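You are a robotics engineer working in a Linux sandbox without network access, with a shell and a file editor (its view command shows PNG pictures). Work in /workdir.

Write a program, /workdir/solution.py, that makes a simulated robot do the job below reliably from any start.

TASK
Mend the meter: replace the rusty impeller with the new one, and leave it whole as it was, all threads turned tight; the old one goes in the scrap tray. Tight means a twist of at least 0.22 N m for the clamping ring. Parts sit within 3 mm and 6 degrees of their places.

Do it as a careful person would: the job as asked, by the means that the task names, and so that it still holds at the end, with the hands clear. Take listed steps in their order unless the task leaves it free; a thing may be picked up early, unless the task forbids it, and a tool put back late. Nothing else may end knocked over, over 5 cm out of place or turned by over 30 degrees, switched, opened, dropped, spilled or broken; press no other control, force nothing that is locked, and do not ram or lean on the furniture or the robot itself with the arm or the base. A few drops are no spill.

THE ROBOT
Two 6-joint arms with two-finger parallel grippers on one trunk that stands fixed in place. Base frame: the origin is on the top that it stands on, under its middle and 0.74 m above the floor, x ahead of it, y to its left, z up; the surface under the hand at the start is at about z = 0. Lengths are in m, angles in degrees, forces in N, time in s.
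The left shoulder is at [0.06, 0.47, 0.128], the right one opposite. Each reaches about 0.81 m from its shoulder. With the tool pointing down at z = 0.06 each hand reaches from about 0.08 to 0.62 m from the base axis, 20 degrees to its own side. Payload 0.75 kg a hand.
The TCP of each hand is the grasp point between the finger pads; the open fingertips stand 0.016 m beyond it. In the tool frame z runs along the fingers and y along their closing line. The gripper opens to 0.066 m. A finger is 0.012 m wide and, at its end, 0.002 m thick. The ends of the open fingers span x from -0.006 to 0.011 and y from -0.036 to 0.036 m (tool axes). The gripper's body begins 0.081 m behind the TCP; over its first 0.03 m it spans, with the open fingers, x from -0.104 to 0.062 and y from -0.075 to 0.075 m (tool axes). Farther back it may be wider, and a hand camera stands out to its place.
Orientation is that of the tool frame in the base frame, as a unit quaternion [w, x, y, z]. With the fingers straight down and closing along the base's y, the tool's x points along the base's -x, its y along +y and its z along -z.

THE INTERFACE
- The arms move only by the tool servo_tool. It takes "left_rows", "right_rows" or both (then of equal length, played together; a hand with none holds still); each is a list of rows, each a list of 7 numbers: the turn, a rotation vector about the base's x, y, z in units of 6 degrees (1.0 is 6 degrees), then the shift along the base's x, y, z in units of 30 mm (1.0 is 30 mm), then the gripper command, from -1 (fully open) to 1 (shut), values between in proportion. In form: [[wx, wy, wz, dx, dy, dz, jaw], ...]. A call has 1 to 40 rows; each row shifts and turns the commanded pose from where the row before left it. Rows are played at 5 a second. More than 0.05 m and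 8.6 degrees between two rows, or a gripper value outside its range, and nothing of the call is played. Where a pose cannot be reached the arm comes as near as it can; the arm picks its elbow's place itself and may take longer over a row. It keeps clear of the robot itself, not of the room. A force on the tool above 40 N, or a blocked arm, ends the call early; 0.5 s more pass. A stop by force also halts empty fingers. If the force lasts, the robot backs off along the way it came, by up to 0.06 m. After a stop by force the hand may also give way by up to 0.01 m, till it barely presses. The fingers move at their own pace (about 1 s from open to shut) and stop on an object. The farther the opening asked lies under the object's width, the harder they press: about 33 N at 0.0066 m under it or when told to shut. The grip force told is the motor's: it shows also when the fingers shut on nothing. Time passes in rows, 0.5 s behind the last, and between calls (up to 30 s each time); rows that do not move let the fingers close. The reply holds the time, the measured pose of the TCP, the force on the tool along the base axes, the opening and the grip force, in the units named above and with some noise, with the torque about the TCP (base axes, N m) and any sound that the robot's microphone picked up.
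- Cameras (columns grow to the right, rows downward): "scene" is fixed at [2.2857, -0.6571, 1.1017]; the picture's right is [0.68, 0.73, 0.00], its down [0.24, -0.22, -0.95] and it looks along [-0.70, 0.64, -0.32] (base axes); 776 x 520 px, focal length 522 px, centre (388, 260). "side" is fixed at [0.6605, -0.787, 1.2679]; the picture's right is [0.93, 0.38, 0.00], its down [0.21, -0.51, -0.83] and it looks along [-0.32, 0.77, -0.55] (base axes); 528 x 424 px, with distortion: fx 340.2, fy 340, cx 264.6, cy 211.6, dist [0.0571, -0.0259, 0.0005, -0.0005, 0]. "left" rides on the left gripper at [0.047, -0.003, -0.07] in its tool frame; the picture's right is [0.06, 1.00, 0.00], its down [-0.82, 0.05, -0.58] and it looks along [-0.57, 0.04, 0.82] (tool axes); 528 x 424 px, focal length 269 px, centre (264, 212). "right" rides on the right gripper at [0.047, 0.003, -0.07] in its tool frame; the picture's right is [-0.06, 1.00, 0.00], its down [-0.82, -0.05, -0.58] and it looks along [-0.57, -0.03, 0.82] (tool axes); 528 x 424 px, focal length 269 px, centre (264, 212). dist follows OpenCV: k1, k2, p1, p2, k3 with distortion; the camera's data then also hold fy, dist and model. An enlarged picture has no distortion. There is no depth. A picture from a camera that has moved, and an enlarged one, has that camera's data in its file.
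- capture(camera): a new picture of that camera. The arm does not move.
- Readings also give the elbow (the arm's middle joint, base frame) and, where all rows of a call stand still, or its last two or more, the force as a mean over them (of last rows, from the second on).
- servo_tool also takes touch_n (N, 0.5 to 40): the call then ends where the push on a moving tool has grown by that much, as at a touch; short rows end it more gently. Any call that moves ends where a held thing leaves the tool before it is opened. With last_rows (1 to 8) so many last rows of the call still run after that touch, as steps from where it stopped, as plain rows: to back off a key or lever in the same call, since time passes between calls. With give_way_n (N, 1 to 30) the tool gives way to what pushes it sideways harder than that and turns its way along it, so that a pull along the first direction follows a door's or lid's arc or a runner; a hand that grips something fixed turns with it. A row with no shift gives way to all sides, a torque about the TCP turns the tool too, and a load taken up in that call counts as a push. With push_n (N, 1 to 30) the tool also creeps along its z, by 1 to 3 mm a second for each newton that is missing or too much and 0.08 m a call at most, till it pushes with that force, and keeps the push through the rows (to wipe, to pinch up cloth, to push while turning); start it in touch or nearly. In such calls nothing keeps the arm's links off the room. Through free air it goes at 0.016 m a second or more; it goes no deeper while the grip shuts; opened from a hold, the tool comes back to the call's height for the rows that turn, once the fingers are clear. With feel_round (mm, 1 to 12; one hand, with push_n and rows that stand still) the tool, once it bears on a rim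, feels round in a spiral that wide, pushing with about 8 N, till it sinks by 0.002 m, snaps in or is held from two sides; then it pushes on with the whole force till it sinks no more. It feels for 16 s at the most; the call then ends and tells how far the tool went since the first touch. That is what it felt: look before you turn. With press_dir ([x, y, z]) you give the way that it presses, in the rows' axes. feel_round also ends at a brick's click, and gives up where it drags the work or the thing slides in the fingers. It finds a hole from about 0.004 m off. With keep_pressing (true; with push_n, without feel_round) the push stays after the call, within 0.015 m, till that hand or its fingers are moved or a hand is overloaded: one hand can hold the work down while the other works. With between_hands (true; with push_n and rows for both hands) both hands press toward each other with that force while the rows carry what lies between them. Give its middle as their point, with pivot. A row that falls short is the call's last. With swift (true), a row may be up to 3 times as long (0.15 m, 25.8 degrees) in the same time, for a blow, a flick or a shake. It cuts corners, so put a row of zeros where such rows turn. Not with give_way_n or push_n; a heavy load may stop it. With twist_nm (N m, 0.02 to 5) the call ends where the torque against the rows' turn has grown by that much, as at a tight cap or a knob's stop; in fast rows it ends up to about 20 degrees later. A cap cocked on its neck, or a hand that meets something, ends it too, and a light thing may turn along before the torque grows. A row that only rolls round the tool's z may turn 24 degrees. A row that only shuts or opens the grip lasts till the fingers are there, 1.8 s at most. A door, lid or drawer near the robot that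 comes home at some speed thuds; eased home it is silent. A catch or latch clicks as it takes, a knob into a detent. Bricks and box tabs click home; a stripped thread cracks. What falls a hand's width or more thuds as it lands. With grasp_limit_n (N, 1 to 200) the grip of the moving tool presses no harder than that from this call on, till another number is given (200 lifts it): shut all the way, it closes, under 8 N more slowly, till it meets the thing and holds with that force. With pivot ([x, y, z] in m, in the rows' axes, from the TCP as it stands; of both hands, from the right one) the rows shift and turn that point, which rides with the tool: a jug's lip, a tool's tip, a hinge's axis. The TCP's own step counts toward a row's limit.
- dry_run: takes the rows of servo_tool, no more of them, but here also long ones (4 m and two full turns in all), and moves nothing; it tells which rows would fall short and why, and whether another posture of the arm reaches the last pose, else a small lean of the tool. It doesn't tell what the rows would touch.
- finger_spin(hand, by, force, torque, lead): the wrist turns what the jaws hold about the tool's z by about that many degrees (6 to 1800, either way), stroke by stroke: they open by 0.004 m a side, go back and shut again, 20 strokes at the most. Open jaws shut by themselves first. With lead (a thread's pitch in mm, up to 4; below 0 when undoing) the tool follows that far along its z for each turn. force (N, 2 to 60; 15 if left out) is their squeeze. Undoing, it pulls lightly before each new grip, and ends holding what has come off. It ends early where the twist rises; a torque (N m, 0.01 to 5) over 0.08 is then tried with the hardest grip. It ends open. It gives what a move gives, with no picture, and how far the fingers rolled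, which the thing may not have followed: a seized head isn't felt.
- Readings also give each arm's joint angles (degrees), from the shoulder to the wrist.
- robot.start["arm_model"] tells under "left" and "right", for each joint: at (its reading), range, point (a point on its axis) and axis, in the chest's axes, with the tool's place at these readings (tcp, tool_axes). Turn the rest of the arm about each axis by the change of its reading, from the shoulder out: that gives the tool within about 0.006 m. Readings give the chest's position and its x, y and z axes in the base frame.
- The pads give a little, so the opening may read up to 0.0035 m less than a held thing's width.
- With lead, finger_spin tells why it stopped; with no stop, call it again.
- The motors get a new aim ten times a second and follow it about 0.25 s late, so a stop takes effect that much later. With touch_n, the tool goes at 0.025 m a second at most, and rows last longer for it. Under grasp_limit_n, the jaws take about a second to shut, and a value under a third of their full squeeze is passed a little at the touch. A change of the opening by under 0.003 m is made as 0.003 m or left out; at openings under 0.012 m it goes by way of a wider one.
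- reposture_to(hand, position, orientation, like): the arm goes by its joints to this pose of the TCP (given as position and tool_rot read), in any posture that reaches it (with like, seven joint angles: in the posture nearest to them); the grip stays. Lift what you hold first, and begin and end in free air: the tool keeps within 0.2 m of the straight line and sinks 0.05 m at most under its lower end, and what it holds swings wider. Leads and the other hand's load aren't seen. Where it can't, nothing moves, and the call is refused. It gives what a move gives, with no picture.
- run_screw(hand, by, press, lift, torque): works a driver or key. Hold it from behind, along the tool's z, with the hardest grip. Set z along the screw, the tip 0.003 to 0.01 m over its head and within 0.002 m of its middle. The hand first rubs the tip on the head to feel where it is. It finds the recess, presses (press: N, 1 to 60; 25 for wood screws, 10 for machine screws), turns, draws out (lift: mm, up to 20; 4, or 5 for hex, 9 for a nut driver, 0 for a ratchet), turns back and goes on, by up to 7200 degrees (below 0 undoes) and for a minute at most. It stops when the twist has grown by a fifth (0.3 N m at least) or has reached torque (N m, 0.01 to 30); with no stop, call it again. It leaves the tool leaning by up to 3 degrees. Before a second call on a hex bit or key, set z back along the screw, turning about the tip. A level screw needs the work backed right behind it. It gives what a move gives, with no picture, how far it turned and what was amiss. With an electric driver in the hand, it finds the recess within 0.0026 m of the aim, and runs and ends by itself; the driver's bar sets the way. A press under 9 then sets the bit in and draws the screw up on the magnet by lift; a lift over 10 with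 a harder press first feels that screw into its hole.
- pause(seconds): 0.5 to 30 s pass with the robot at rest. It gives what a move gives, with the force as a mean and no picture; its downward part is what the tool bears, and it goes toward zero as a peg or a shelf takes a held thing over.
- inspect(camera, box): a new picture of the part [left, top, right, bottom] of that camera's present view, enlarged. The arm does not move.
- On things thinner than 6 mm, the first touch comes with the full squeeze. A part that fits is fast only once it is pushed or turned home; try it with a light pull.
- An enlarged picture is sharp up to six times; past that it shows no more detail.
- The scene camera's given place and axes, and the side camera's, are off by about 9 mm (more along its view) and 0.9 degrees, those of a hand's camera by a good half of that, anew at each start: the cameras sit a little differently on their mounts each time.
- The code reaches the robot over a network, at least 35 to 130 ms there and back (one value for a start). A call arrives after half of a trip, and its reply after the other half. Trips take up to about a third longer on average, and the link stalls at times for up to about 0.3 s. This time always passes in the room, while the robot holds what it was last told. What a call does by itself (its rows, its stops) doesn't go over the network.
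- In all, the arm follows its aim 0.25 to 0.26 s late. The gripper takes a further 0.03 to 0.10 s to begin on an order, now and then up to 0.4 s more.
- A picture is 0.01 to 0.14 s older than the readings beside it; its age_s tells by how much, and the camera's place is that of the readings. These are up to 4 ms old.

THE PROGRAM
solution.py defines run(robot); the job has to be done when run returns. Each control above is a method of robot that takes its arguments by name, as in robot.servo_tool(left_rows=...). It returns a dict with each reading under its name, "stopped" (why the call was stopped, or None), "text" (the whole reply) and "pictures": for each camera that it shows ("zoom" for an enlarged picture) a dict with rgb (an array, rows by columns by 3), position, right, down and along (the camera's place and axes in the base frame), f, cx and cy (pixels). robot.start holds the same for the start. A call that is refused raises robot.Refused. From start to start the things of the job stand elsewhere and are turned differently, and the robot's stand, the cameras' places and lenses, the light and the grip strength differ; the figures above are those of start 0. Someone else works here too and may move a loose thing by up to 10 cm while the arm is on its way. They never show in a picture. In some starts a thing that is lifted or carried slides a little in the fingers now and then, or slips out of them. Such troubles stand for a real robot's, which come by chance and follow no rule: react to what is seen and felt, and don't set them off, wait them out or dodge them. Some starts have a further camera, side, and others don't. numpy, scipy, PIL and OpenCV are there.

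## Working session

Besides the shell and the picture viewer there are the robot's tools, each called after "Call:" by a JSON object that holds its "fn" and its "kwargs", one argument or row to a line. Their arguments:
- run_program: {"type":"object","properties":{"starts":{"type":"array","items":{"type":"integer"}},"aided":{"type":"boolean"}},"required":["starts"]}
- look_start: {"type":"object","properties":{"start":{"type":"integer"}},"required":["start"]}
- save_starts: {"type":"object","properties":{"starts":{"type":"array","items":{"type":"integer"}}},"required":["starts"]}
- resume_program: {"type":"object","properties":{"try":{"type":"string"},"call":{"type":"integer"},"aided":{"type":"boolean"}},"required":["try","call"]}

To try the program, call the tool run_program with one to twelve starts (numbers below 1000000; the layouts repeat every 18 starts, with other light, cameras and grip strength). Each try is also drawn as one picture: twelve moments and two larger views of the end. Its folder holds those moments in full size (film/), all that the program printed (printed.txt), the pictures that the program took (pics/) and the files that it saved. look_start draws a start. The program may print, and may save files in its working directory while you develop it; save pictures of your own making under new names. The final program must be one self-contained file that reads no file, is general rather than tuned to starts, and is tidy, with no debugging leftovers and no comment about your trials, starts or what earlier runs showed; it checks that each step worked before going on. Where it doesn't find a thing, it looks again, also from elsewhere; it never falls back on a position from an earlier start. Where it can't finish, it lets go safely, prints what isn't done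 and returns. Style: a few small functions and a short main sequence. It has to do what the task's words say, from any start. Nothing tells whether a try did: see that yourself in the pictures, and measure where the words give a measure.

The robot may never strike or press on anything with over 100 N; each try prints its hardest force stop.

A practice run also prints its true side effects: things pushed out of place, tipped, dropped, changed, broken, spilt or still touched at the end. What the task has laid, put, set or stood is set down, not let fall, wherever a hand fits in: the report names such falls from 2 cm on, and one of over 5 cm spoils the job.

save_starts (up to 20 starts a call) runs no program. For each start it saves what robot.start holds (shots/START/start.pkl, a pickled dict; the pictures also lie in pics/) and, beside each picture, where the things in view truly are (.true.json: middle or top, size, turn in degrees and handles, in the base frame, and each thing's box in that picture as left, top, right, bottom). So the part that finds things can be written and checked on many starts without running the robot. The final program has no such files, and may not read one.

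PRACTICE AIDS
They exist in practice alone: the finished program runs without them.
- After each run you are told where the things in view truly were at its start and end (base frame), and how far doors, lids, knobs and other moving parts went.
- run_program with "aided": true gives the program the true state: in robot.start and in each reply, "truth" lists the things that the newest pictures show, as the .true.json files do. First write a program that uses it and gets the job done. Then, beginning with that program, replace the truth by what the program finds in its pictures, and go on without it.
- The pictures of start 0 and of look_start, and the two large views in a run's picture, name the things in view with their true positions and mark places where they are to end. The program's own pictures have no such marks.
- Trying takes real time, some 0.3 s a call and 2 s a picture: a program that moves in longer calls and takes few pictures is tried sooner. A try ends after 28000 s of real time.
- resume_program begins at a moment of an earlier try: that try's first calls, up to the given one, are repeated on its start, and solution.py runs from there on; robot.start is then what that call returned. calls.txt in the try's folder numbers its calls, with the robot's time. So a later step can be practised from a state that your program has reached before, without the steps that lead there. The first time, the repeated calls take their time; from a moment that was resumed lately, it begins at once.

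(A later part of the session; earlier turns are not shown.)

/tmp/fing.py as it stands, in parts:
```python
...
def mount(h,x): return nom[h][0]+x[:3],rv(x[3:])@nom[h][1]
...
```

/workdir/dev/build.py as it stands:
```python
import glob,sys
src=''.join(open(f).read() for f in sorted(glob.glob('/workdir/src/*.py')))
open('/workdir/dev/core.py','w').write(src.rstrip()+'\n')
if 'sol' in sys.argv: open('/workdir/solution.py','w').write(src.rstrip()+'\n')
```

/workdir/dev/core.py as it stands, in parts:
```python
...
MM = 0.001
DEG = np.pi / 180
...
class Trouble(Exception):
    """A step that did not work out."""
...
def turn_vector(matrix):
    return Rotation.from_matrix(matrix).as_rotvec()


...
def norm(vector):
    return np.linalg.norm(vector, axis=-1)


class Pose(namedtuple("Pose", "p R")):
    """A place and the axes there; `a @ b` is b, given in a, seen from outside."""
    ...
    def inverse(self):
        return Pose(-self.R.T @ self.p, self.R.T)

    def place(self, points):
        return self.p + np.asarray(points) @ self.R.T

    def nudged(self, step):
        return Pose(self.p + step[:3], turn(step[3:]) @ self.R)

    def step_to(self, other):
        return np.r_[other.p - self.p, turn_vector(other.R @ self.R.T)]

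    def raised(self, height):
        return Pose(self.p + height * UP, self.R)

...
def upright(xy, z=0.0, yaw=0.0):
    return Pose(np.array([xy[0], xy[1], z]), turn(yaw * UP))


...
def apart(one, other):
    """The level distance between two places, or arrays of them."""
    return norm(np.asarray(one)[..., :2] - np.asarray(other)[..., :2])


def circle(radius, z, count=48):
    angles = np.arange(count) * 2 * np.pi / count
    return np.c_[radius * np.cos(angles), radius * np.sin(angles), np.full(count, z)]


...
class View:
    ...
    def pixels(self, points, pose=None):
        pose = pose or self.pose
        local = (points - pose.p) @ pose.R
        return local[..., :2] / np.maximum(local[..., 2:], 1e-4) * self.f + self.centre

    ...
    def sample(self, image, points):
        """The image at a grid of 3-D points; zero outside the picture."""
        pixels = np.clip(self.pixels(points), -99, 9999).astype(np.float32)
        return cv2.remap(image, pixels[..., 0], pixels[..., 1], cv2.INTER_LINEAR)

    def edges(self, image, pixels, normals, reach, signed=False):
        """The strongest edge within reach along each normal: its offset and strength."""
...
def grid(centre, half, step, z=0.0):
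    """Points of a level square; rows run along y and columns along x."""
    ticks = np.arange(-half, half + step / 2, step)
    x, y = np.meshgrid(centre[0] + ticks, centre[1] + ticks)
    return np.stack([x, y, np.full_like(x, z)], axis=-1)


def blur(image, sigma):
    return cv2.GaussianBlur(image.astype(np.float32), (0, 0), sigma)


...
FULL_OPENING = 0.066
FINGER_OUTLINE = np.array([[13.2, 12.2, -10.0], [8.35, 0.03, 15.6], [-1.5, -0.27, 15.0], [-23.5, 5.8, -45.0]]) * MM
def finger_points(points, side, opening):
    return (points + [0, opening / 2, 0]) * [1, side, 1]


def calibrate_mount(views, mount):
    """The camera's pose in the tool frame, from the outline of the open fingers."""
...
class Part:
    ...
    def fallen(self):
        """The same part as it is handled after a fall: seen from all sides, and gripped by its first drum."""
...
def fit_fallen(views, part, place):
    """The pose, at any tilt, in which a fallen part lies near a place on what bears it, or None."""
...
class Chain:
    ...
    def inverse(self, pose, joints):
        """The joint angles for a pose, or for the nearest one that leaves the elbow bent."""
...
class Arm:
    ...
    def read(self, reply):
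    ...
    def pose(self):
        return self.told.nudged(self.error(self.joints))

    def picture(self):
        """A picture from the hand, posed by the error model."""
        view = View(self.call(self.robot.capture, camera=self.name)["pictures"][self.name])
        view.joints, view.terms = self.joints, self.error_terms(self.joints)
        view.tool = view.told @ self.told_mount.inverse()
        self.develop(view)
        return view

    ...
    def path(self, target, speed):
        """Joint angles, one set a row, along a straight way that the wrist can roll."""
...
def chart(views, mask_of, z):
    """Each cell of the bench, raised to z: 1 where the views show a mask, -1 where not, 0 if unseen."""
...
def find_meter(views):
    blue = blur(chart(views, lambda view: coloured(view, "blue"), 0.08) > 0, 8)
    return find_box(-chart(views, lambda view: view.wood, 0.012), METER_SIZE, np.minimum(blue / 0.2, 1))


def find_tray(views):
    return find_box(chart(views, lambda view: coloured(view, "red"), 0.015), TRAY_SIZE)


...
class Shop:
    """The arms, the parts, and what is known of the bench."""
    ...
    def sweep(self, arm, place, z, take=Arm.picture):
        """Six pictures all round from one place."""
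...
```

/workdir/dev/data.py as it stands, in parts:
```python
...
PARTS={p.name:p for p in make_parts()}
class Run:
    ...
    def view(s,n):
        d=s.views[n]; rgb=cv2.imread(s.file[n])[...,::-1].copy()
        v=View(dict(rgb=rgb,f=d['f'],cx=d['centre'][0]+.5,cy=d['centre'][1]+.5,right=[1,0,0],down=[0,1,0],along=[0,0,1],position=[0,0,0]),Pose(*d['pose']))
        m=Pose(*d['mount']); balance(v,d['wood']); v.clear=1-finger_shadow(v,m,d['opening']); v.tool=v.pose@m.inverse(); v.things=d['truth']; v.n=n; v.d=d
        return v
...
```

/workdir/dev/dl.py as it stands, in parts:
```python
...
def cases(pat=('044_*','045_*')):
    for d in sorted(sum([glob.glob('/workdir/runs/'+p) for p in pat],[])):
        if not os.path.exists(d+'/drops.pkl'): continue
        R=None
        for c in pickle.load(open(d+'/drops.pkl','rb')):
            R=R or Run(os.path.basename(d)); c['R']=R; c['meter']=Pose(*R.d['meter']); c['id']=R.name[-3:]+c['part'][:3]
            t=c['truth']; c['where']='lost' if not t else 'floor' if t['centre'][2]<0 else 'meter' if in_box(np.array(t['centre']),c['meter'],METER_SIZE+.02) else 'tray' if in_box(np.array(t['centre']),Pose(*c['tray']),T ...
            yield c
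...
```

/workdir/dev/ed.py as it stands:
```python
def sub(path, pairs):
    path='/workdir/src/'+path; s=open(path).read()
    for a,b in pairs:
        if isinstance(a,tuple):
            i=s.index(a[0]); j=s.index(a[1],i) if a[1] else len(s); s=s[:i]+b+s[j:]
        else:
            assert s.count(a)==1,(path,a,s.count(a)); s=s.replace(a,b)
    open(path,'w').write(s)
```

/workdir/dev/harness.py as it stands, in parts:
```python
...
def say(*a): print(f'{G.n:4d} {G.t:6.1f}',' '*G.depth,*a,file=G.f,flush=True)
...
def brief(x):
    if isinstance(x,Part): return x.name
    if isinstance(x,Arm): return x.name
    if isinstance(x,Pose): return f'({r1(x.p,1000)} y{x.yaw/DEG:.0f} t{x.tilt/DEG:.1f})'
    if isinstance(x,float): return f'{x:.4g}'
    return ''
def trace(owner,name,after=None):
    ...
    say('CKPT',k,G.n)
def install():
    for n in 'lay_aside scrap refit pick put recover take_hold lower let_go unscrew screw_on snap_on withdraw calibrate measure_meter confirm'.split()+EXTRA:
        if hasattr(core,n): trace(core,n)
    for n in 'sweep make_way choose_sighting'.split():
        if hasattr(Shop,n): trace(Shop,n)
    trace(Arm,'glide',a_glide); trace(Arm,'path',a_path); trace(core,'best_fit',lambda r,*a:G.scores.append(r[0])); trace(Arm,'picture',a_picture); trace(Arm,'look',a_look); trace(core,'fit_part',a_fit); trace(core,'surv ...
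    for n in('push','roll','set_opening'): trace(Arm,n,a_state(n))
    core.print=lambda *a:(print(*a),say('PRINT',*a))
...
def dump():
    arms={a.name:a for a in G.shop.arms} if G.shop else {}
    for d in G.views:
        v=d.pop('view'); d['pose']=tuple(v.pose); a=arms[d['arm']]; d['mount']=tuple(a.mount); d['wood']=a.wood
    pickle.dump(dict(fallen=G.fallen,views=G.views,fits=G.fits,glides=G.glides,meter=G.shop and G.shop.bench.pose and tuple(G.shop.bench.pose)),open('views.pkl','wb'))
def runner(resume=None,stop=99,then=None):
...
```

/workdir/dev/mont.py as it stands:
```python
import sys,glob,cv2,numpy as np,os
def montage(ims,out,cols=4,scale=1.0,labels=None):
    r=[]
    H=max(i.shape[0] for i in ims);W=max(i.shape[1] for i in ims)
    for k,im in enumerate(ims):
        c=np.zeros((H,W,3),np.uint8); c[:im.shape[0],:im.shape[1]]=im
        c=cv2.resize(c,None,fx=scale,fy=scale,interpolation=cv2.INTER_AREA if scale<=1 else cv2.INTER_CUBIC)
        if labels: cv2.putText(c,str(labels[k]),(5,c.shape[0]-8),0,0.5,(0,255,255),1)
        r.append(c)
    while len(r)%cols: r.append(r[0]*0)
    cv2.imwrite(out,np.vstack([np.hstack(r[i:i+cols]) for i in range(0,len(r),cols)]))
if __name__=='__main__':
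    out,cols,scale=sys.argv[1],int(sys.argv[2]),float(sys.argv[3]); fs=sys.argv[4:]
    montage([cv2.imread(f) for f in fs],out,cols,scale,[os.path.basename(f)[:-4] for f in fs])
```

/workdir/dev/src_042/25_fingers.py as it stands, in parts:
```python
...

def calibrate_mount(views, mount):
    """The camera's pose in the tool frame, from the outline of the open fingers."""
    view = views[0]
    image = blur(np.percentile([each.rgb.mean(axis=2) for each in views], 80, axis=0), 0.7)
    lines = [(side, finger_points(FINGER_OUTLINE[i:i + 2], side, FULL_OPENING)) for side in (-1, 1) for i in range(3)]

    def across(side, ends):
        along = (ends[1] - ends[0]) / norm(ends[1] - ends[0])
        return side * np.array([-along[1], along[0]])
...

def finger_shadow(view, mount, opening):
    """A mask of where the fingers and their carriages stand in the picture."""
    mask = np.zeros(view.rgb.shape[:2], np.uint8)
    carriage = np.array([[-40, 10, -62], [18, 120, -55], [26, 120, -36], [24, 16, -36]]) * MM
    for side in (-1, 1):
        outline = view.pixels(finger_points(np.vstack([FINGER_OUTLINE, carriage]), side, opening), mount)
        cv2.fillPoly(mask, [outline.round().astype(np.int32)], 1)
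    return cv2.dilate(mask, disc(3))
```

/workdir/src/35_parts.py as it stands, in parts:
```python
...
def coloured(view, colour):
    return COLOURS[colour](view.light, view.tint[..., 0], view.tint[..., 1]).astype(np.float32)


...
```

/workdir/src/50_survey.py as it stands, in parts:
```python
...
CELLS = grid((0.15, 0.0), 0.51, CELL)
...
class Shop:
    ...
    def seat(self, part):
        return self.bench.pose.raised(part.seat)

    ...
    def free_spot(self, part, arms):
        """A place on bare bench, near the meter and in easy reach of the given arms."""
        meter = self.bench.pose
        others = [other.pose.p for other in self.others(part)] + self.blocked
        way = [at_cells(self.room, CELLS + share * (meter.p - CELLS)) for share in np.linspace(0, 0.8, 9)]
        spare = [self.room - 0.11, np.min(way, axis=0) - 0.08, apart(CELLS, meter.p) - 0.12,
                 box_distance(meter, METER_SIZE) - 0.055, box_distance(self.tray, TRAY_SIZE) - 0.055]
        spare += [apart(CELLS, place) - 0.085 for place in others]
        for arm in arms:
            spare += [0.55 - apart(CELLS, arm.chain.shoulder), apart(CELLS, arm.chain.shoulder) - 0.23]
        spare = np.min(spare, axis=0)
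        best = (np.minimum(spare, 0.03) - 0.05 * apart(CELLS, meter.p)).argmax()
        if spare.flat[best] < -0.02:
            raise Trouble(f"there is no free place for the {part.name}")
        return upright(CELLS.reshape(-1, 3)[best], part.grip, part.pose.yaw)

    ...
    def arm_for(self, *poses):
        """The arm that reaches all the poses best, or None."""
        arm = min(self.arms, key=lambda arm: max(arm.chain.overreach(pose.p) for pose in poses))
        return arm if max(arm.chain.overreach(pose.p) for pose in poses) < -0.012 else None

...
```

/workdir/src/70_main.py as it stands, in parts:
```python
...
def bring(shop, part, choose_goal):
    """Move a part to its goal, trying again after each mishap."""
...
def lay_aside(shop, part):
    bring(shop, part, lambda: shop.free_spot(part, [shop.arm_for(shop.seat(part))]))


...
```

```bash
cd /workdir; cat > dev/t2.py <<'E'
import sys; sys.path.insert(0,'/workdir/dev')
from data import *
r=Run('050_start420'); ns=list(r.views)[:12]; vs=[r.view(n) for n in ns]
for v in vs: print(v.n,v.pose.p,np.round(turn_vector(v.tool.R)/DEG,1))
m=find_meter(vs); print(m.p,m.yaw/DEG, find_tray(vs).p)
def im(x): return cv2.resize(np.clip((x+1)*127,0,255).astype(np.uint8)[100:300,120:260],None,fx=3,fy=3)
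a=-chart(vs,lambda v:v.wood,.012); b=chart(vs,lambda v:coloured(v,'blue'),.08)
ims=[im(a),im(b),im(-chart(vs[:6],lambda v:v.wood,.012)),im(-chart(vs[6:],lambda v:v.wood,.012))]
cv2.imwrite('my/t.png',np.hstack(ims))
E
python3 dev/t2.py; sed -n 1,8p runs/050_start420/log.txt
```

```text
37 [0.3021 0.1272 0.2221] [-179.7   -0.3   -0.5]
40 [0.1776 0.0753 0.219 ] [   0.3 -180.     0.1]
43 [0.3003 0.128  0.1689] [-179.7    0.1   -0.1]
46 [0.1771 0.0756 0.168 ] [  0.3 179.9  -0.2]
51 [0.2611 0.0391 0.1986] [-123.1  131.3   -0.1]
54 [0.2164 0.165  0.1978] [127.5 126.9   0.4]
[ 0.279 -0.114  0.   ] 117.0 [0.219 0.129 0.   ]
   0    0.0   calibrate
   1    1.2      glide l miss [-0.3  0.6 -2.1  0.  -0.   0.1] p[385.9 370.  270.8] wr17 F[-7.4  2.6 -6.3] T0.01 w66.0
   2    2.4      glide l miss [-0.9 -0.2 -0.4  0.   0.1  0. ] p[385.3 369.2 319.6] wr17 F[-8.3  3.8 -7.3] T0.06 w66.0
   3    4.6      glide l miss [ 0.4 -1.8  2.1  0.   0.1 -0.5] p[220.4 218.2 322.1] wr57 F[-2.6  5.9 -5.5] T-0.09 w66.0
   4    5.8      glide r miss [ -5.6 -11.5  -0.4   0.2  -0.1  -0. ] p[280.3 -38.7 269.8] wr-62 F[ 8.6 17.6  8.3] T-0.02 w66.0
   5    6.9      glide r miss [-22.1 -43.6  -1.7  -0.6   0.5  -0. ] p[263.8 -70.8 318.3] wr-62 F[ 4.1  5.3 -0.5] T0.07 w66.0
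   6    8.7      glide r miss [-1.7  0.7  8.1  0.7 -0.5 -0.1] p[ 218.3 -219.3  328.1] wr-57 F[3.8 6.5 5.5] T-0.07 w66.0
   6    8.7    sweep left 0.32Traceback (most recent call last):
  File "/workdir/dev/t2.py", line 8, in <module>
    ims=[im(a),im(b),im(-chart(vs[:6],lambda v:v.wood,.012)),im(-chart(vs[6:],lambda v:v.wood,.012))]
                                                                 ~~~~~^^^^^^^^^^^^^^^^^^^^^^^^^^^^^
  File "/workdir/dev/core.py", line 842, in chart
    return (votes / (weights + 0.5)).astype(np.float32)
           ^^^^^^^^^^^^^^^^^^^^^^^^^^^^^^^^
AttributeError: 'float' object has no attribute 'astype'
```

View /workdir/my/t.png

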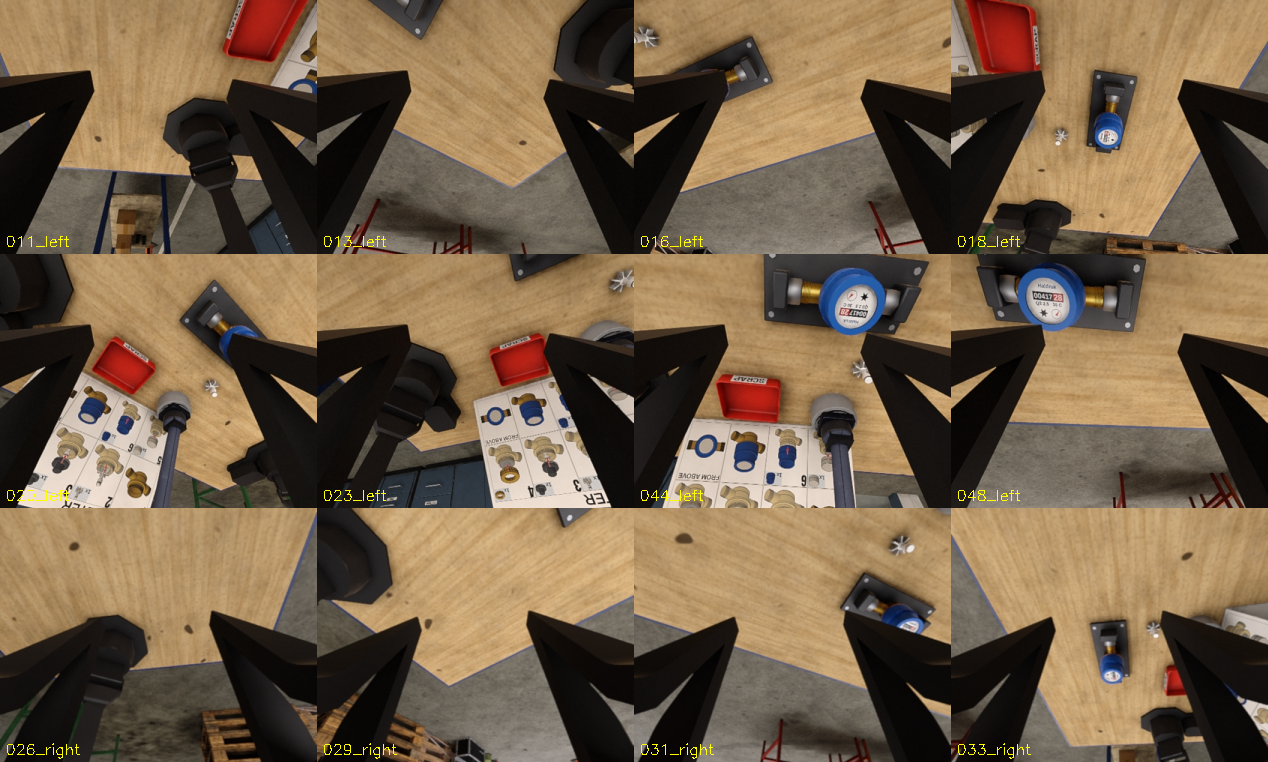

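```bash
cd /workdir; python3 - <<'E'
s=open('dev/harness.py').read()
s=s.replace("def install():\n","def install():\n    Shop.sweep.__defaults__=(lambda arm:arm.picture(),)\n")
s=s.replace("    for n in('push','roll'","    trace(core,'find_meter',lambda r,vs:(say('find_meter',brief(r)),pickle.dump([tuple(v.pose) for v in vs],open('first_poses.pkl','wb'))))\n    for n in('push','roll'")
open('dev/harness.py','w').write(s)
E
cat > solution.py <<'E'
import sys; sys.path.insert(0,'/workdir/dev')
from harness import *
run=runner(None,0)
E
```

```text
(no output)
```

Call:
{"fn": "run_program", "kwargs": {
  "starts": [420],
  "aided": true
}}

```text
start 420: the program ran to its end; ended at 54 s after 36 calls; force stops 0; side effects: none; picture: runs/051_start420/film.png
truly, at the start (base frame, m): new impeller middle [0.124, -0.029, 0.025], turned 13.0 degrees; meter register middle [0.245, 0.05, 0.087], turned 90.0 degrees; meter hood middle [0.245, 0.05, 0.077], turned 90.0 degrees; scrap top [0.02, 0.19, 0.004], turned 90.0 degrees; scrap tray middle [0.02, 0.19, 0.015], turned 90.0 degrees
truly, at the end (base frame, m): new impeller middle [0.124, -0.029, 0.025], turned 13.0 degrees; meter register middle [0.245, 0.05, 0.087], turned 90.0 degrees; meter hood middle [0.245, 0.05, 0.077], turned 90.0 degrees; scrap top [0.02, 0.19, 0.004], turned 90.0 degrees
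Stopped: a hand camera does not show its fingers clearly. Not done:
```

```bash
cd /workdir; grep find_meter runs/051_start420/log.txt; sed -i 's/050_start420/051_start420/' dev/t2.py; python3 dev/t2.py
```

```text
9 [0.2265 0.1719 0.3899] [ 130.3 -123.6   -0.1]
11 [0.1803 0.1908 0.3896] [  51.5 -172.4    0.5]
13 [0.1744 0.2386 0.3896] [ -41.7 -175.1    0.3]
15 [0.2122 0.2676 0.3893] [123.3 131.   -0.1]
17 [0.2565 0.2485 0.3891] [172.4  51.    0.2]
19 [0.2617 0.2013 0.3894] [174.8 -41.8   0.2]
22 [ 0.2224 -0.1715  0.3904] [129.5 124.4  -0.2]
24 [ 0.1777 -0.1914  0.3907] [ 50.7 172.5   0. ]
26 [ 0.1723 -0.2388  0.391 ] [-42.5 174.9  -0.3]
28 [ 0.2103 -0.2673  0.3908] [ 124.5 -129.6   -0.3]
30 [ 0.2537 -0.2484  0.3908] [172.5 -50.3  -0.1]
32 [ 0.259  -0.2017  0.3908] [174.6  41.9  -0.1]
[0.237 0.048 0.   ] 90.00000000000001 [0.027 0.192 0.   ]
```

View /workdir/my/t.png

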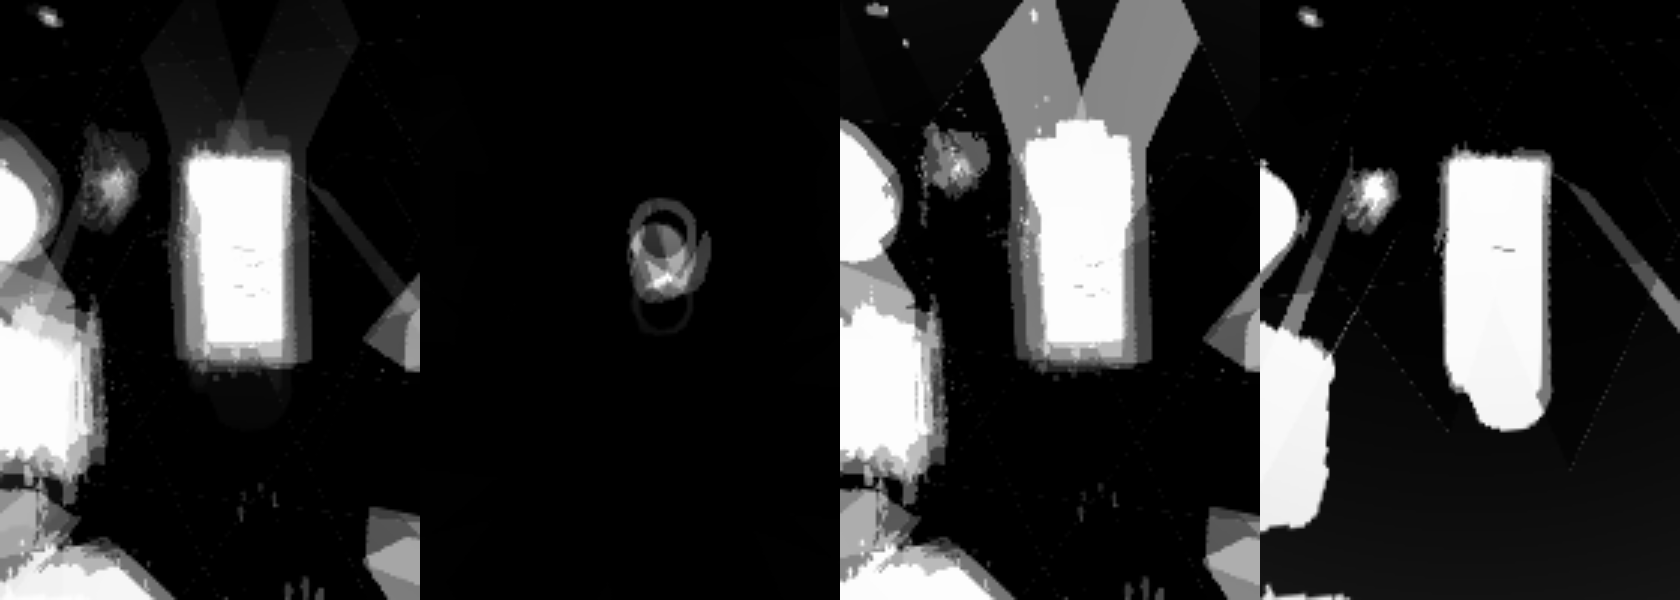

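```bash
cd /workdir; cat > dev/t2.py <<'E'
import sys; sys.path.insert(0,'/workdir/dev')
from data import *
r=Run('051_start420'); ns=list(r.views)[:12]; vs=[r.view(n) for n in ns]
ims=[]
for views in vs[:6],vs[6:]:
    m=Pose(*views[0].d['mount']); v=views[0]
    image=blur(np.percentile([e.rgb.mean(axis=2) for e in views],80,axis=0),.7)
    im=cv2.cvtColor(image.clip(0,255).astype(np.uint8),cv2.COLOR_GRAY2BGR)
    for side in -1,1: cv2.polylines(im,[v.pixels(finger_points(FINGER_OUTLINE,side,FULL_OPENING),m).round().astype(np.int32)],False,(0,0,255),1)
    try:
        m2=calibrate_mount(views,m); print(m.step_to(m2)*U,v.f)
        for side in -1,1: cv2.polylines(im,[v.pixels(finger_points(FINGER_OUTLINE,side,FULL_OPENING),m2).round().astype(np.int32)],False,(0,255,0),1)
    except Trouble as e: print(e)
    ims.append(im)
cv2.imwrite('my/t.png',cv2.resize(np.hstack(ims),None,fx=1.4,fy=1.4))
E
python3 dev/t2.py
```

```text
a hand camera does not show its fingers clearly
[ 6.1453  2.0295  0.2758  0.0827 -0.0815  0.0675] 269.3
```

View /workdir/my/t.png

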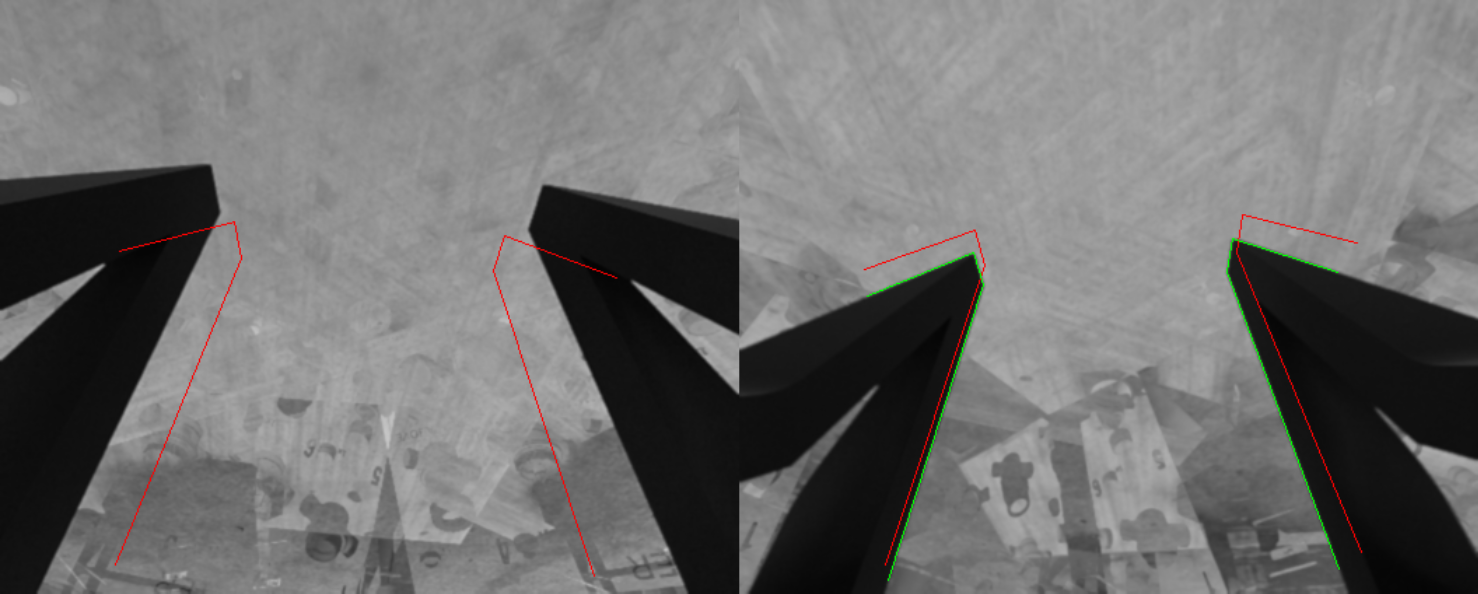

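```bash
cd /workdir/dev; python3 - <<'E'
from ed import sub
sub('25_fingers.py',[(('def calibrate_mount','def finger_shadow'),'''def finger_edges():
    """The straight edges of the open fingers, each with the side that it is on."""
    return [(side, finger_points(FINGER_OUTLINE[i:i + 2], side, FULL_OPENING)) for side in (-1, 1) for i in range(3)]


def across(side, ends):
    """The way out of a finger in the picture, across the edge between two pixels."""
    along = (ends[1] - ends[0]) / norm(ends[1] - ends[0])
    return side * np.array([-along[1], along[0]])


def rough_mount(view, image, mount):
    """The shift of the camera, out of a wide lattice, at which the fingers' edges fit best."""
    shifts = np.vstack([grid((0, 0), 0.03, 2 * MM, z).reshape(-1, 3) for z in np.arange(-0.03, 0.031, 2 * MM)])
    slope = np.dstack(np.gradient(blur(np.log(image + 12), 3))[::-1])
    tool, scores = view.pose @ mount.inverse(), 0
    for side, line in finger_edges():
        points = tool.place(np.linspace(*line, 12)[1:-3] - shifts[:, None])
        rises = view.sample(slope, points) @ across(side, view.pixels(line, mount))
        scores = scores + np.tanh(rises / 0.1).mean(axis=1)
    return shifts[scores.argmax()]


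def calibrate_mount(views, mount):
    """The camera's pose in the tool frame, from the outline of the open fingers."""
    def misfit(step, found):
        errors = [step / np.repeat([20 * MM, 2 * DEG], 3)]
        for (side, line), spots in zip(finger_edges(), found):
            ends = view.pixels(line, mount.nudged(step))
            errors.append((spots - ends[0]) @ across(side, ends))
        return np.concatenate(errors)

    view = views[0]
    image = blur(np.percentile([each.rgb.mean(axis=2) for each in views], 80, axis=0), 0.7)
    step = np.r_[rough_mount(view, image, mount), 0, 0, 0]
    for reach in (15, 15, 8, 4, 3):
        found = []
        for side, line in finger_edges():
            ends = view.pixels(line, mount.nudged(step))
            spots = np.linspace(*ends, 24)[4:-4]
            spots = spots[(abs(spots - view.centre) < view.centre - 12).all(axis=1)]
            normals = np.tile(across(side, ends), (len(spots), 1))
            offsets, strength = view.edges(image, spots, normals, reach, signed=True)
            found.append((spots + offsets[:, None] * normals)[strength > 5])
        fit = least_squares(misfit, step, args=(found,), loss="cauchy", f_scale=reach / 6, x_scale=0.01)
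        step = fit.x
    if len(fit.fun) < 50 or np.median(abs(fit.fun)) > 0.5:
        raise Trouble("a hand camera does not show its fingers clearly")
    return mount.nudged(step)


''')])
E
cd ..; python3 dev/build.py; python3 dev/t2.py; cat > dev/t3.py <<'E'
import sys; sys.path.insert(0,'/workdir/dev')
from data import *
rng=np.random.default_rng(0); out=[]; seen=set()
for d in sorted(glob.glob('/workdir/runs/0[2-4]*_start*'))[::-1]:
    st=d.split('start')[1]
    if st in seen or not os.path.exists(d+'/views.pkl'): continue
    try:
        r=Run(os.path.basename(d)); ns=list(r.views)[:12]
        if len(ns)<12 or ns[0]>15 or len(r.files)<len(r.views): continue
        vs=[r.view(n) for n in ns]
    except Exception as e: continue
    seen.add(st)
    for views in vs[:6],vs[6:]:
        m=Pose(*views[0].d['mount']); off=np.r_[rng.uniform(-24,24,3)*MM,rng.normal(size=3)*.8*DEG]
        t0=time.time()
        try: e=m.step_to(calibrate_mount(views,m.nudged(off)))*U
        except Trouble as x: e=np.full(6,99.)
        out.append(e)
        if norm(e[:3])>.6: print(d,np.round(off*U,1),np.round(e,2),time.time()-t0)
out=np.array(out); print(len(out),np.percentile(abs(out),[50,95,100],axis=0),time.time()-t0)
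E
python3 dev/t3.py
```

```text
[-16.388   -1.5847   9.8286  -0.579   -0.1257  -0.1475] 269.3
[ 6.1792  2.2302  0.3998  0.1536 -0.1414  0.1607] 269.3
172 [[0.0396 0.0515 0.0432 0.0215 0.0387 0.0224]
 [0.1028 0.1647 0.1142 0.0751 0.0977 0.0755]
 [0.1411 0.3242 0.1669 0.1215 0.1241 0.1313]] 0.2134106159210205
```

View /workdir/my/t.png

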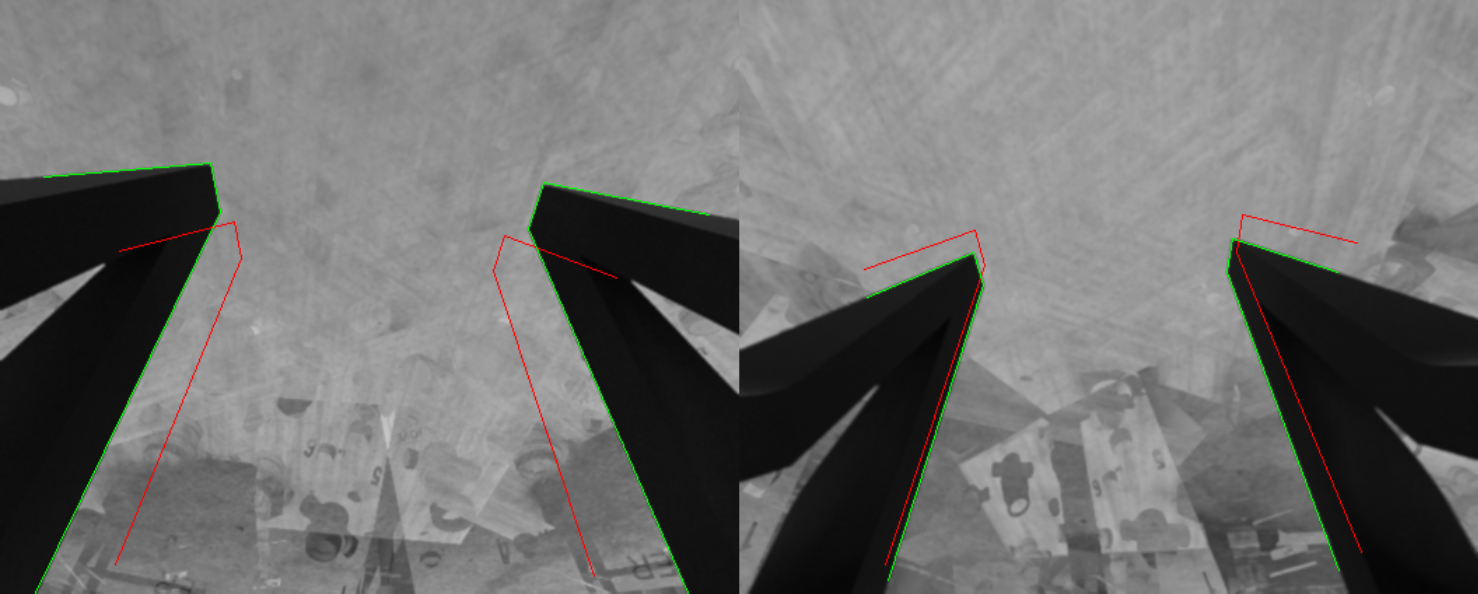

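```bash
cd /workdir/dev; python3 - <<'E'
from ed import sub
sub('50_survey.py',[("spare += [0.55 - apart(CELLS, arm.chain.shoulder), apart(CELLS, arm.chain.shoulder) - 0.23]","spare += [3 * (0.53 - apart(CELLS, arm.chain.shoulder)), apart(CELLS, arm.chain.shoulder) - 0.23]")])
sub('70_main.py',[('''    bring(shop, part, lambda: shop.free_spot(part, [shop.arm_for(shop.seat(part))]))''','''    def spot():
        meter = shop.bench.pose.raised(0.13)
        return shop.free_spot(part, [shop.arm_for(meter, upright(part.pose.p, 0.13)) or shop.arm_for(meter)])

    bring(shop, part, spot)''')])
E
cd ..; python3 dev/build.py; for s in 421 422 424 425; do echo == $s; grep "INJECT\|FALLEN\|PRINT\|SHORT\|stand_up\|NOFIT\|MOVED\|XX\|set_down" runs/050_start$s/log.txt | grep -v "XX Mishap the held" | sed 's/  */ /g' | cut -c1-170; done
```

```text
== 421
 52 77.8 #### INJECT hood
 54 81.1 PRINT Trying again: the held thing left the tool (injected)
 68 101.9 FALLEN hood [58, 62, 66] [248.3 -2.7 50. ] [0.21 0.36 0.7 ] TRUE [0.252, 0.0, 0.098] tilt 15 err [ 2.9 -3.2 -1.2] tilt 15 foot 62
 68 101.9 stand_up right hood
 80 128.3 set_down right hood ([ 297.4 -286.5 0. ] y128 t180.0) -0.2638
 224 359.5 #### INJECT plate
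 226 363.6 PRINT Trying again: the held thing left the tool (injected)
 241 385.9 NOFALLEN plate [231, 235, 239] [248.3 -2.7 56. ] [0.29 0.31 0.26] TRUE [0.175, -0.137, 0.017] tilt 122
 241 385.9 NOFALLEN plate [231, 235, 239] [248.3 -2.7 78. ] [0.28 0.28 0.3 ] TRUE [0.175, -0.137, 0.017] tilt 122
 266 437.9 FALLEN plate [256, 260, 264] [ 177. -138. 0.] [0.54 0.55 0.55] TRUE [0.175, -0.137, 0.017] tilt 122 err [ 2.2 -1.4 -1.5] tilt 123 foot -0
 266 437.9 stand_up right plate
 280 465.9 set_down right plate ([ 351.8 -400.2 0. ] y103 t180.0) 2.129 -0.01938
 290 481.4 NOFIT plate pic 290 [0.16 0.18 0.2 0.27] step ([ 353. -400.9 20.6] y103 t122.0) TRUE [0.357, -0.387, 0.016] tilt 123
 296 490.1 set_down right plate ([ 351.8 -400.2 0. ] y103 t180.0) 0.5585 -0.9076
 301 498.1 XX Mishap stopped in row 5 (right hand): the held thing left the tool
 301 498.1 PRINT Trying again: stopped in row 5 (right hand): the held thing left the tool
 317 520.6 NOFALLEN plate [307, 311, 315] [248.3 -2.7 56. ] [0.3 0.32 0.25] TRUE [0.302, -0.387, 0.016] tilt 121
 317 520.6 NOFALLEN plate [307, 311, 315] [248.3 -2.7 78. ] [0.3 0.3 0.31] TRUE [0.302, -0.387, 0.016] tilt 121
 346 589.7 NOFALLEN plate [336, 340, 344] [ 78. 141. 0.] [0.06 0.1 0.17] TRUE [0.302, -0.387, 0.016] tilt 121
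 363 630.0 FALLEN plate [353, 357, 361] [ 309. -417. 0.] [0.57 0.58 0.57] TRUE [0.302, -0.387, 0.016] tilt 121 err [ 0.4 -1. -0.6] tilt 123 foot -1
 363 630.0 stand_up right plate
 376 658.0 set_down right plate ([ 351. -397.2 0. ] y104 t180.0) 2.129 -0.009023
 392 678.7 set_down right plate ([ 351. -397.2 0. ] y104 t180.0) 0.5585 -0.9076
 448 757.1 #### INJECT rusty impeller
 450 761.1 PRINT Trying again: the held thing left the tool (injected)
 469 792.8 NOFALLEN rusty impeller [459, 463, 467] [248.3 -2.7 28. ] [0.08 0.11 0.11] TRUE [0.224, 0.126, 0.013] tilt 107
 469 792.8 NOFALLEN rusty impeller [459, 463, 467] [248.3 -2.7 66. ] [0.09 0.11 0.07] TRUE [0.224, 0.126, 0.013] tilt 107
 499 865.8 FALLEN rusty impeller [489, 493, 497] [231. 126. 0.] [0.24 0.26 0.26] TRUE [0.224, 0.126, 0.013] tilt 107 err [15.8 -9.3 2.6] tilt 103 foot 0
 499 865.8 stand_up left rusty impeller
 511 903.5 XX Mishap the fingers missed the fallen rusty impeller
 511 903.5 PRINT Trying again: the fingers missed the fallen rusty impeller
 532 937.8 NOFALLEN rusty impeller [522, 526, 530] [248.3 -2.7 28. ] [0.09 0.11 0.11] TRUE [0.225, 0.128, 0.013] tilt 107
 532 937.8 NOFALLEN rusty impeller [522, 526, 530] [248.3 -2.7 66. ] [0.09 0.1 0.07] TRUE [0.225, 0.128, 0.013] tilt 107
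 562 1011.0 FALLEN rusty impeller [552, 556, 560] [231. 126. 0.] [0.23 0.26 0.26] TRUE [0.225, 0.128, 0.013] tilt 107 err [ 2.5 -3.6 -0.3] tilt 105 foot -2
 562 1011.0 stand_up left rusty impeller
 575 1041.1 XX Mishap stopped in row 3 (left hand): the held thing left the tool
 575 1041.1 PRINT Trying again: stopped in row 3 (left hand): the held thing left the tool
 596 1077.8 NOFALLEN rusty impeller [586, 590, 594] [248.3 -2.7 28. ] [0.09 0.1 0.1 ] TRUE [0.226, 0.13, 0.013] tilt 107
 596 1077.8 NOFALLEN rusty impeller [586, 590, 594] [248.3 -2.7 66. ] [0.09 0.11 0.07] TRUE [0.226, 0.13, 0.013] tilt 107
 626 1149.8 FALLEN rusty impeller [616, 620, 624] [234. 126. 0.] [0.11 0.24 0.24] TRUE [0.226, 0.13, 0.013] tilt 107 err [ 4. -3.9 -1. ] tilt 108 foot -2
 626 1149.8 stand_up left rusty impeller
 639 1187.0 set_down left rusty impeller ([298.6 288.1 0. ] y-127 t180.0) 1.868 -0.0118
 655 1208.7 set_down left rusty impeller ([298.6 288.1 0. ] y-127 t180.0) 0.2967 -0.9076
 783 1371.4 #### INJECT ring
 785 1375.2 PRINT Trying again: the held thing left the tool (injected)
 815 1411.2 FALLEN ring [805, 809, 813] [ 366. -186. 0.] [0.33 0.43 0.58] TRUE [0.365, -0.183, 0.008] tilt 0 err [ 1.1 -3. 0.1] tilt 1 foot -0
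 971 1689.5 PRINT The meter is mended.
== 422
 410 626.5 #### INJECT hood
 412 630.4 PRINT Trying again: the held thing left the tool (injected)
 426 650.6 NOFALLEN hood [416, 420, 424] [ 182.1 -245.5 50. ] [0.12 0.12 0.16] TRUE [0.354, -0.13, 0.027] tilt 180
 426 650.6 NOFALLEN hood [416, 420, 424] [ 182.1 -245.5 100. ] [0.1 0.08 0.07] TRUE [0.354, -0.13, 0.027] tilt 180
 488 752.8 FALLEN hood [478, 482, 486] [ 354. -129. 0.] [0.58 0.46 0.74] TRUE [0.354, -0.13, 0.027] tilt 180 err [-0.4 -0.4 -0.2] tilt 180 foot -0
 488 752.8 stand_up right hood
 502 780.1 set_down right hood ([ 399. -445.5 0. ] y94 t180.0) 3.142 0.004119
 519 801.4 set_down right hood ([ 399. -445.5 0. ] y94 t180.0) 1.745 -0.733
 534 823.0 set_down right hood ([ 399. -445.5 0. ] y94 t180.0) 0.1745 -0.9076
 580 880.5 PRINT The meter is mended.
== 424
 232 375.1 #### INJECT new impeller
 234 377.9 PRINT Trying again: the held thing left the tool (injected)
 249 399.8 FALLEN new impeller [239, 243, 247] [247.9 50.8 28. ] [0.17 0.19 0.39] TRUE [0.244, 0.05, 0.053] tilt 0 err [ 3.8 1.1 -0.1] tilt 1 foot 27
 414 699.1 #### INJECT register
 416 703.2 PRINT Trying again: the held thing left the tool (injected)
 431 725.2 NOFALLEN register [421, 425, 429] [247.9 50.8 74. ] [0.12 0.17 0.18] TRUE [0.29, 0.208, 0.024] tilt 90
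 431 725.2 NOFALLEN register [421, 425, 429] [247.9 50.8 84. ] [0.12 0.16 0.16] TRUE [0.29, 0.208, 0.024] tilt 90
 456 779.4 FALLEN register [446, 450, 454] [297. 210. 0.] [0.36 0.55 0.55] TRUE [0.29, 0.208, 0.024] tilt 90 err [ 6.5 -0.1 1.7] tilt 88 foot 2
 456 779.4 stand_up left register
 469 813.4 set_down left register ([327.1 333.3 0. ] y-117 t180.0) 1.571 0.03148
 485 838.9 set_down left register ([327.1 333.3 0. ] y-117 t180.0) -0.9076
 496 855.8 XX Mishap the register has been turned
 496 855.8 PRINT Trying again: the register has been turned
 525 893.8 FALLEN register [515, 519, 523] [327. 330. 0.] [0.3 0.42 0.7 ] TRUE [0.32, 0.332, 0.013] tilt 0 err [ 8. -1.3 0.8] tilt 1 foot 0
 572 967.9 #### INJECT hood
 574 971.0 PRINT Trying again: the held thing left the tool (injected)
 588 993.3 FALLEN hood [578, 582, 586] [247.9 50.8 50. ] [0.31 0.34 0.65] TRUE [0.245, 0.05, 0.078] tilt 0 err [ 3.3 1.1 -1.1] tilt 0 foot 50
 620 1047.0 PRINT The meter is mended.
== 425
 51 75.5 #### INJECT hood
 53 80.1 PRINT Trying again: the held thing left the tool (injected)
 69 102.6 NOFALLEN hood [59, 63, 67] [ 169. -104.3 50. ] [0.12 0.14 0.15] TRUE [0.407, -0.214, 0.027] tilt 0
 69 102.6 NOFALLEN hood [59, 63, 67] [ 169. -104.3 100. ] [0.11 0.15 0.09] TRUE [0.407, -0.214, 0.027] tilt 0
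 94 152.8 FALLEN hood [90, 92, 94] [ 384. -204. 0.] [0.37 0.23 0.69] TRUE [0.407, -0.214, 0.027] tilt 0 err [-4.9 0.6 -0.5] tilt 0 foot -1
 264 416.7 #### INJECT rusty impeller
 266 419.0 PRINT Trying again: the held thing left the tool (injected)
 281 439.5 NOFALLEN rusty impeller [271, 275, 279] [ 169. -104.3 28. ] [0.1 0.09 0.11] TRUE [0.224, 0.049, 0.013] tilt 107
 281 439.5 NOFALLEN rusty impeller [271, 275, 279] [ 169. -104.3 66. ] [0.1 0.1 0.07] TRUE [0.224, 0.049, 0.013] tilt 107
 311 515.9 FALLEN rusty impeller [301, 305, 309] [222. 48. 0.] [0.16 0.16 0.26] TRUE [0.224, 0.049, 0.013] tilt 107 err [-6.6 -2.6 -1.2] tilt 107 foot -2
 311 515.9 stand_up left rusty impeller
 325 554.1 set_down left rusty impeller ([347.9 137.4 0. ] y-139 t180.0) 1.868 -0.002154
 341 574.9 set_down left rusty impeller ([347.9 137.4 0. ] y-139 t180.0) 0.2967 -0.9076
 474 735.8 #### INJECT ring
 476 739.5 PRINT Trying again: the held thing left the tool (injected)
 491 756.5 NOFALLEN ring [481, 485, 489] [ 169. -104.3 58. ] [0.2 0.23 0.21] TRUE [0.054, -0.212, 0.008] tilt 0
 491 756.5 NOFALLEN ring [481, 485, 489] [ 169. -104.3 84. ] [0.2 0.2 0.23] TRUE [0.054, -0.212, 0.008] tilt 0
 516 814.3 FALLEN ring [506, 510, 514] [ 54. -213. 0.] [0.31 0.41 0.57] TRUE [0.054, -0.212, 0.008] tilt 0 err [-2.6 -2.6 -0. ] tilt 1 foot -0
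 659 1070.9 #### INJECT hood
 661 1074.2 PRINT Trying again: the held thing left the tool (injected)
 691 1110.2 FALLEN hood [681, 685, 689] [ 324. -153. 0.] [0.36 0.38 0.74] TRUE [0.327, -0.154, 0.027] tilt 0 err [-4.6 -0.2 0. ] tilt 1 foot -0
 730 1167.2 PRINT The meter is mended.
```

```bash
cd /workdir; cat dev/dl.py; cat > dev/t4.py <<'E'
import sys; sys.path.insert(0,'/workdir/dev')
from dl import *
import core
S=[]; bf=core.best_fit
def b(*a): r=bf(*a); S.append(r); return r
core.best_fit=b
for r,c in cases():
    t=c['truth']
    if not c['close'] or not t or t['centre'][2]<0 or 'imp' in c['part']: continue
    p=PARTS[c['part']].fallen(); place=np.array([*t['centre'][:2],0])+[.004,-.004,0]
    vs=[r.view(n) for n in c['close']]; around=circle(0.04,0.02)[None]+place
    vs=[v for v in vs if v.sample(v.clear,around).mean()>.8]; vs=vs[::1+len(vs)//5]
    S.clear(); pose=core.fit_fallen(vs,p,place)
    print(r.name,c['part'],t['tilt'],t['centre'][2],[(round(s,2),round(q.tilt/DEG)) for s,q in S[-3:]],pose and round(pose.tilt/DEG),flush=True)
E
timeout 560 python3 dev/t4.py | sort -k2,2 -k3,3n
```

```text
from data import *
def cases(pat=('044_*','045_*')):
    for d in sorted(sum([glob.glob('/workdir/runs/'+p) for p in pat],[])):
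        if not os.path.exists(d+'/drops.pkl'): continue
        R=None
        for c in pickle.load(open(d+'/drops.pkl','rb')):
            R=R or Run(os.path.basename(d)); c['R']=R; c['meter']=Pose(*R.d['meter']); c['id']=R.name[-3:]+c['part'][:3]
            t=c['truth']; c['where']='lost' if not t else 'floor' if t['centre'][2]<0 else 'meter' if in_box(np.array(t['centre']),c['meter'],METER_SIZE+.02) else 'tray' if in_box(np.array(t['centre']),Pose(*c['tray']),TRAY_SIZE) else 'bench'
            yield c
if __name__=='__main__':
    by={}
    for c in cases():
        t=c['truth']; by.setdefault(c['part'],[]).append(f"{c['id'][:3]}:{c['where'][0]}"+(f"{t['tilt']}/z{t['centre'][2]*1000:.0f}/d{apart(t['centre'],c['at'])*100:.0f}" if t else '')+('' if c['close'] else '(no)'))
    for k,v in by.items(): print(k,' '.join(v))Traceback (most recent call last):
  File "/workdir/dev/t4.py", line 7, in <module>
    for r,c in cases():
        ^^^
ValueError: too many values to unpack (expected 2)
```

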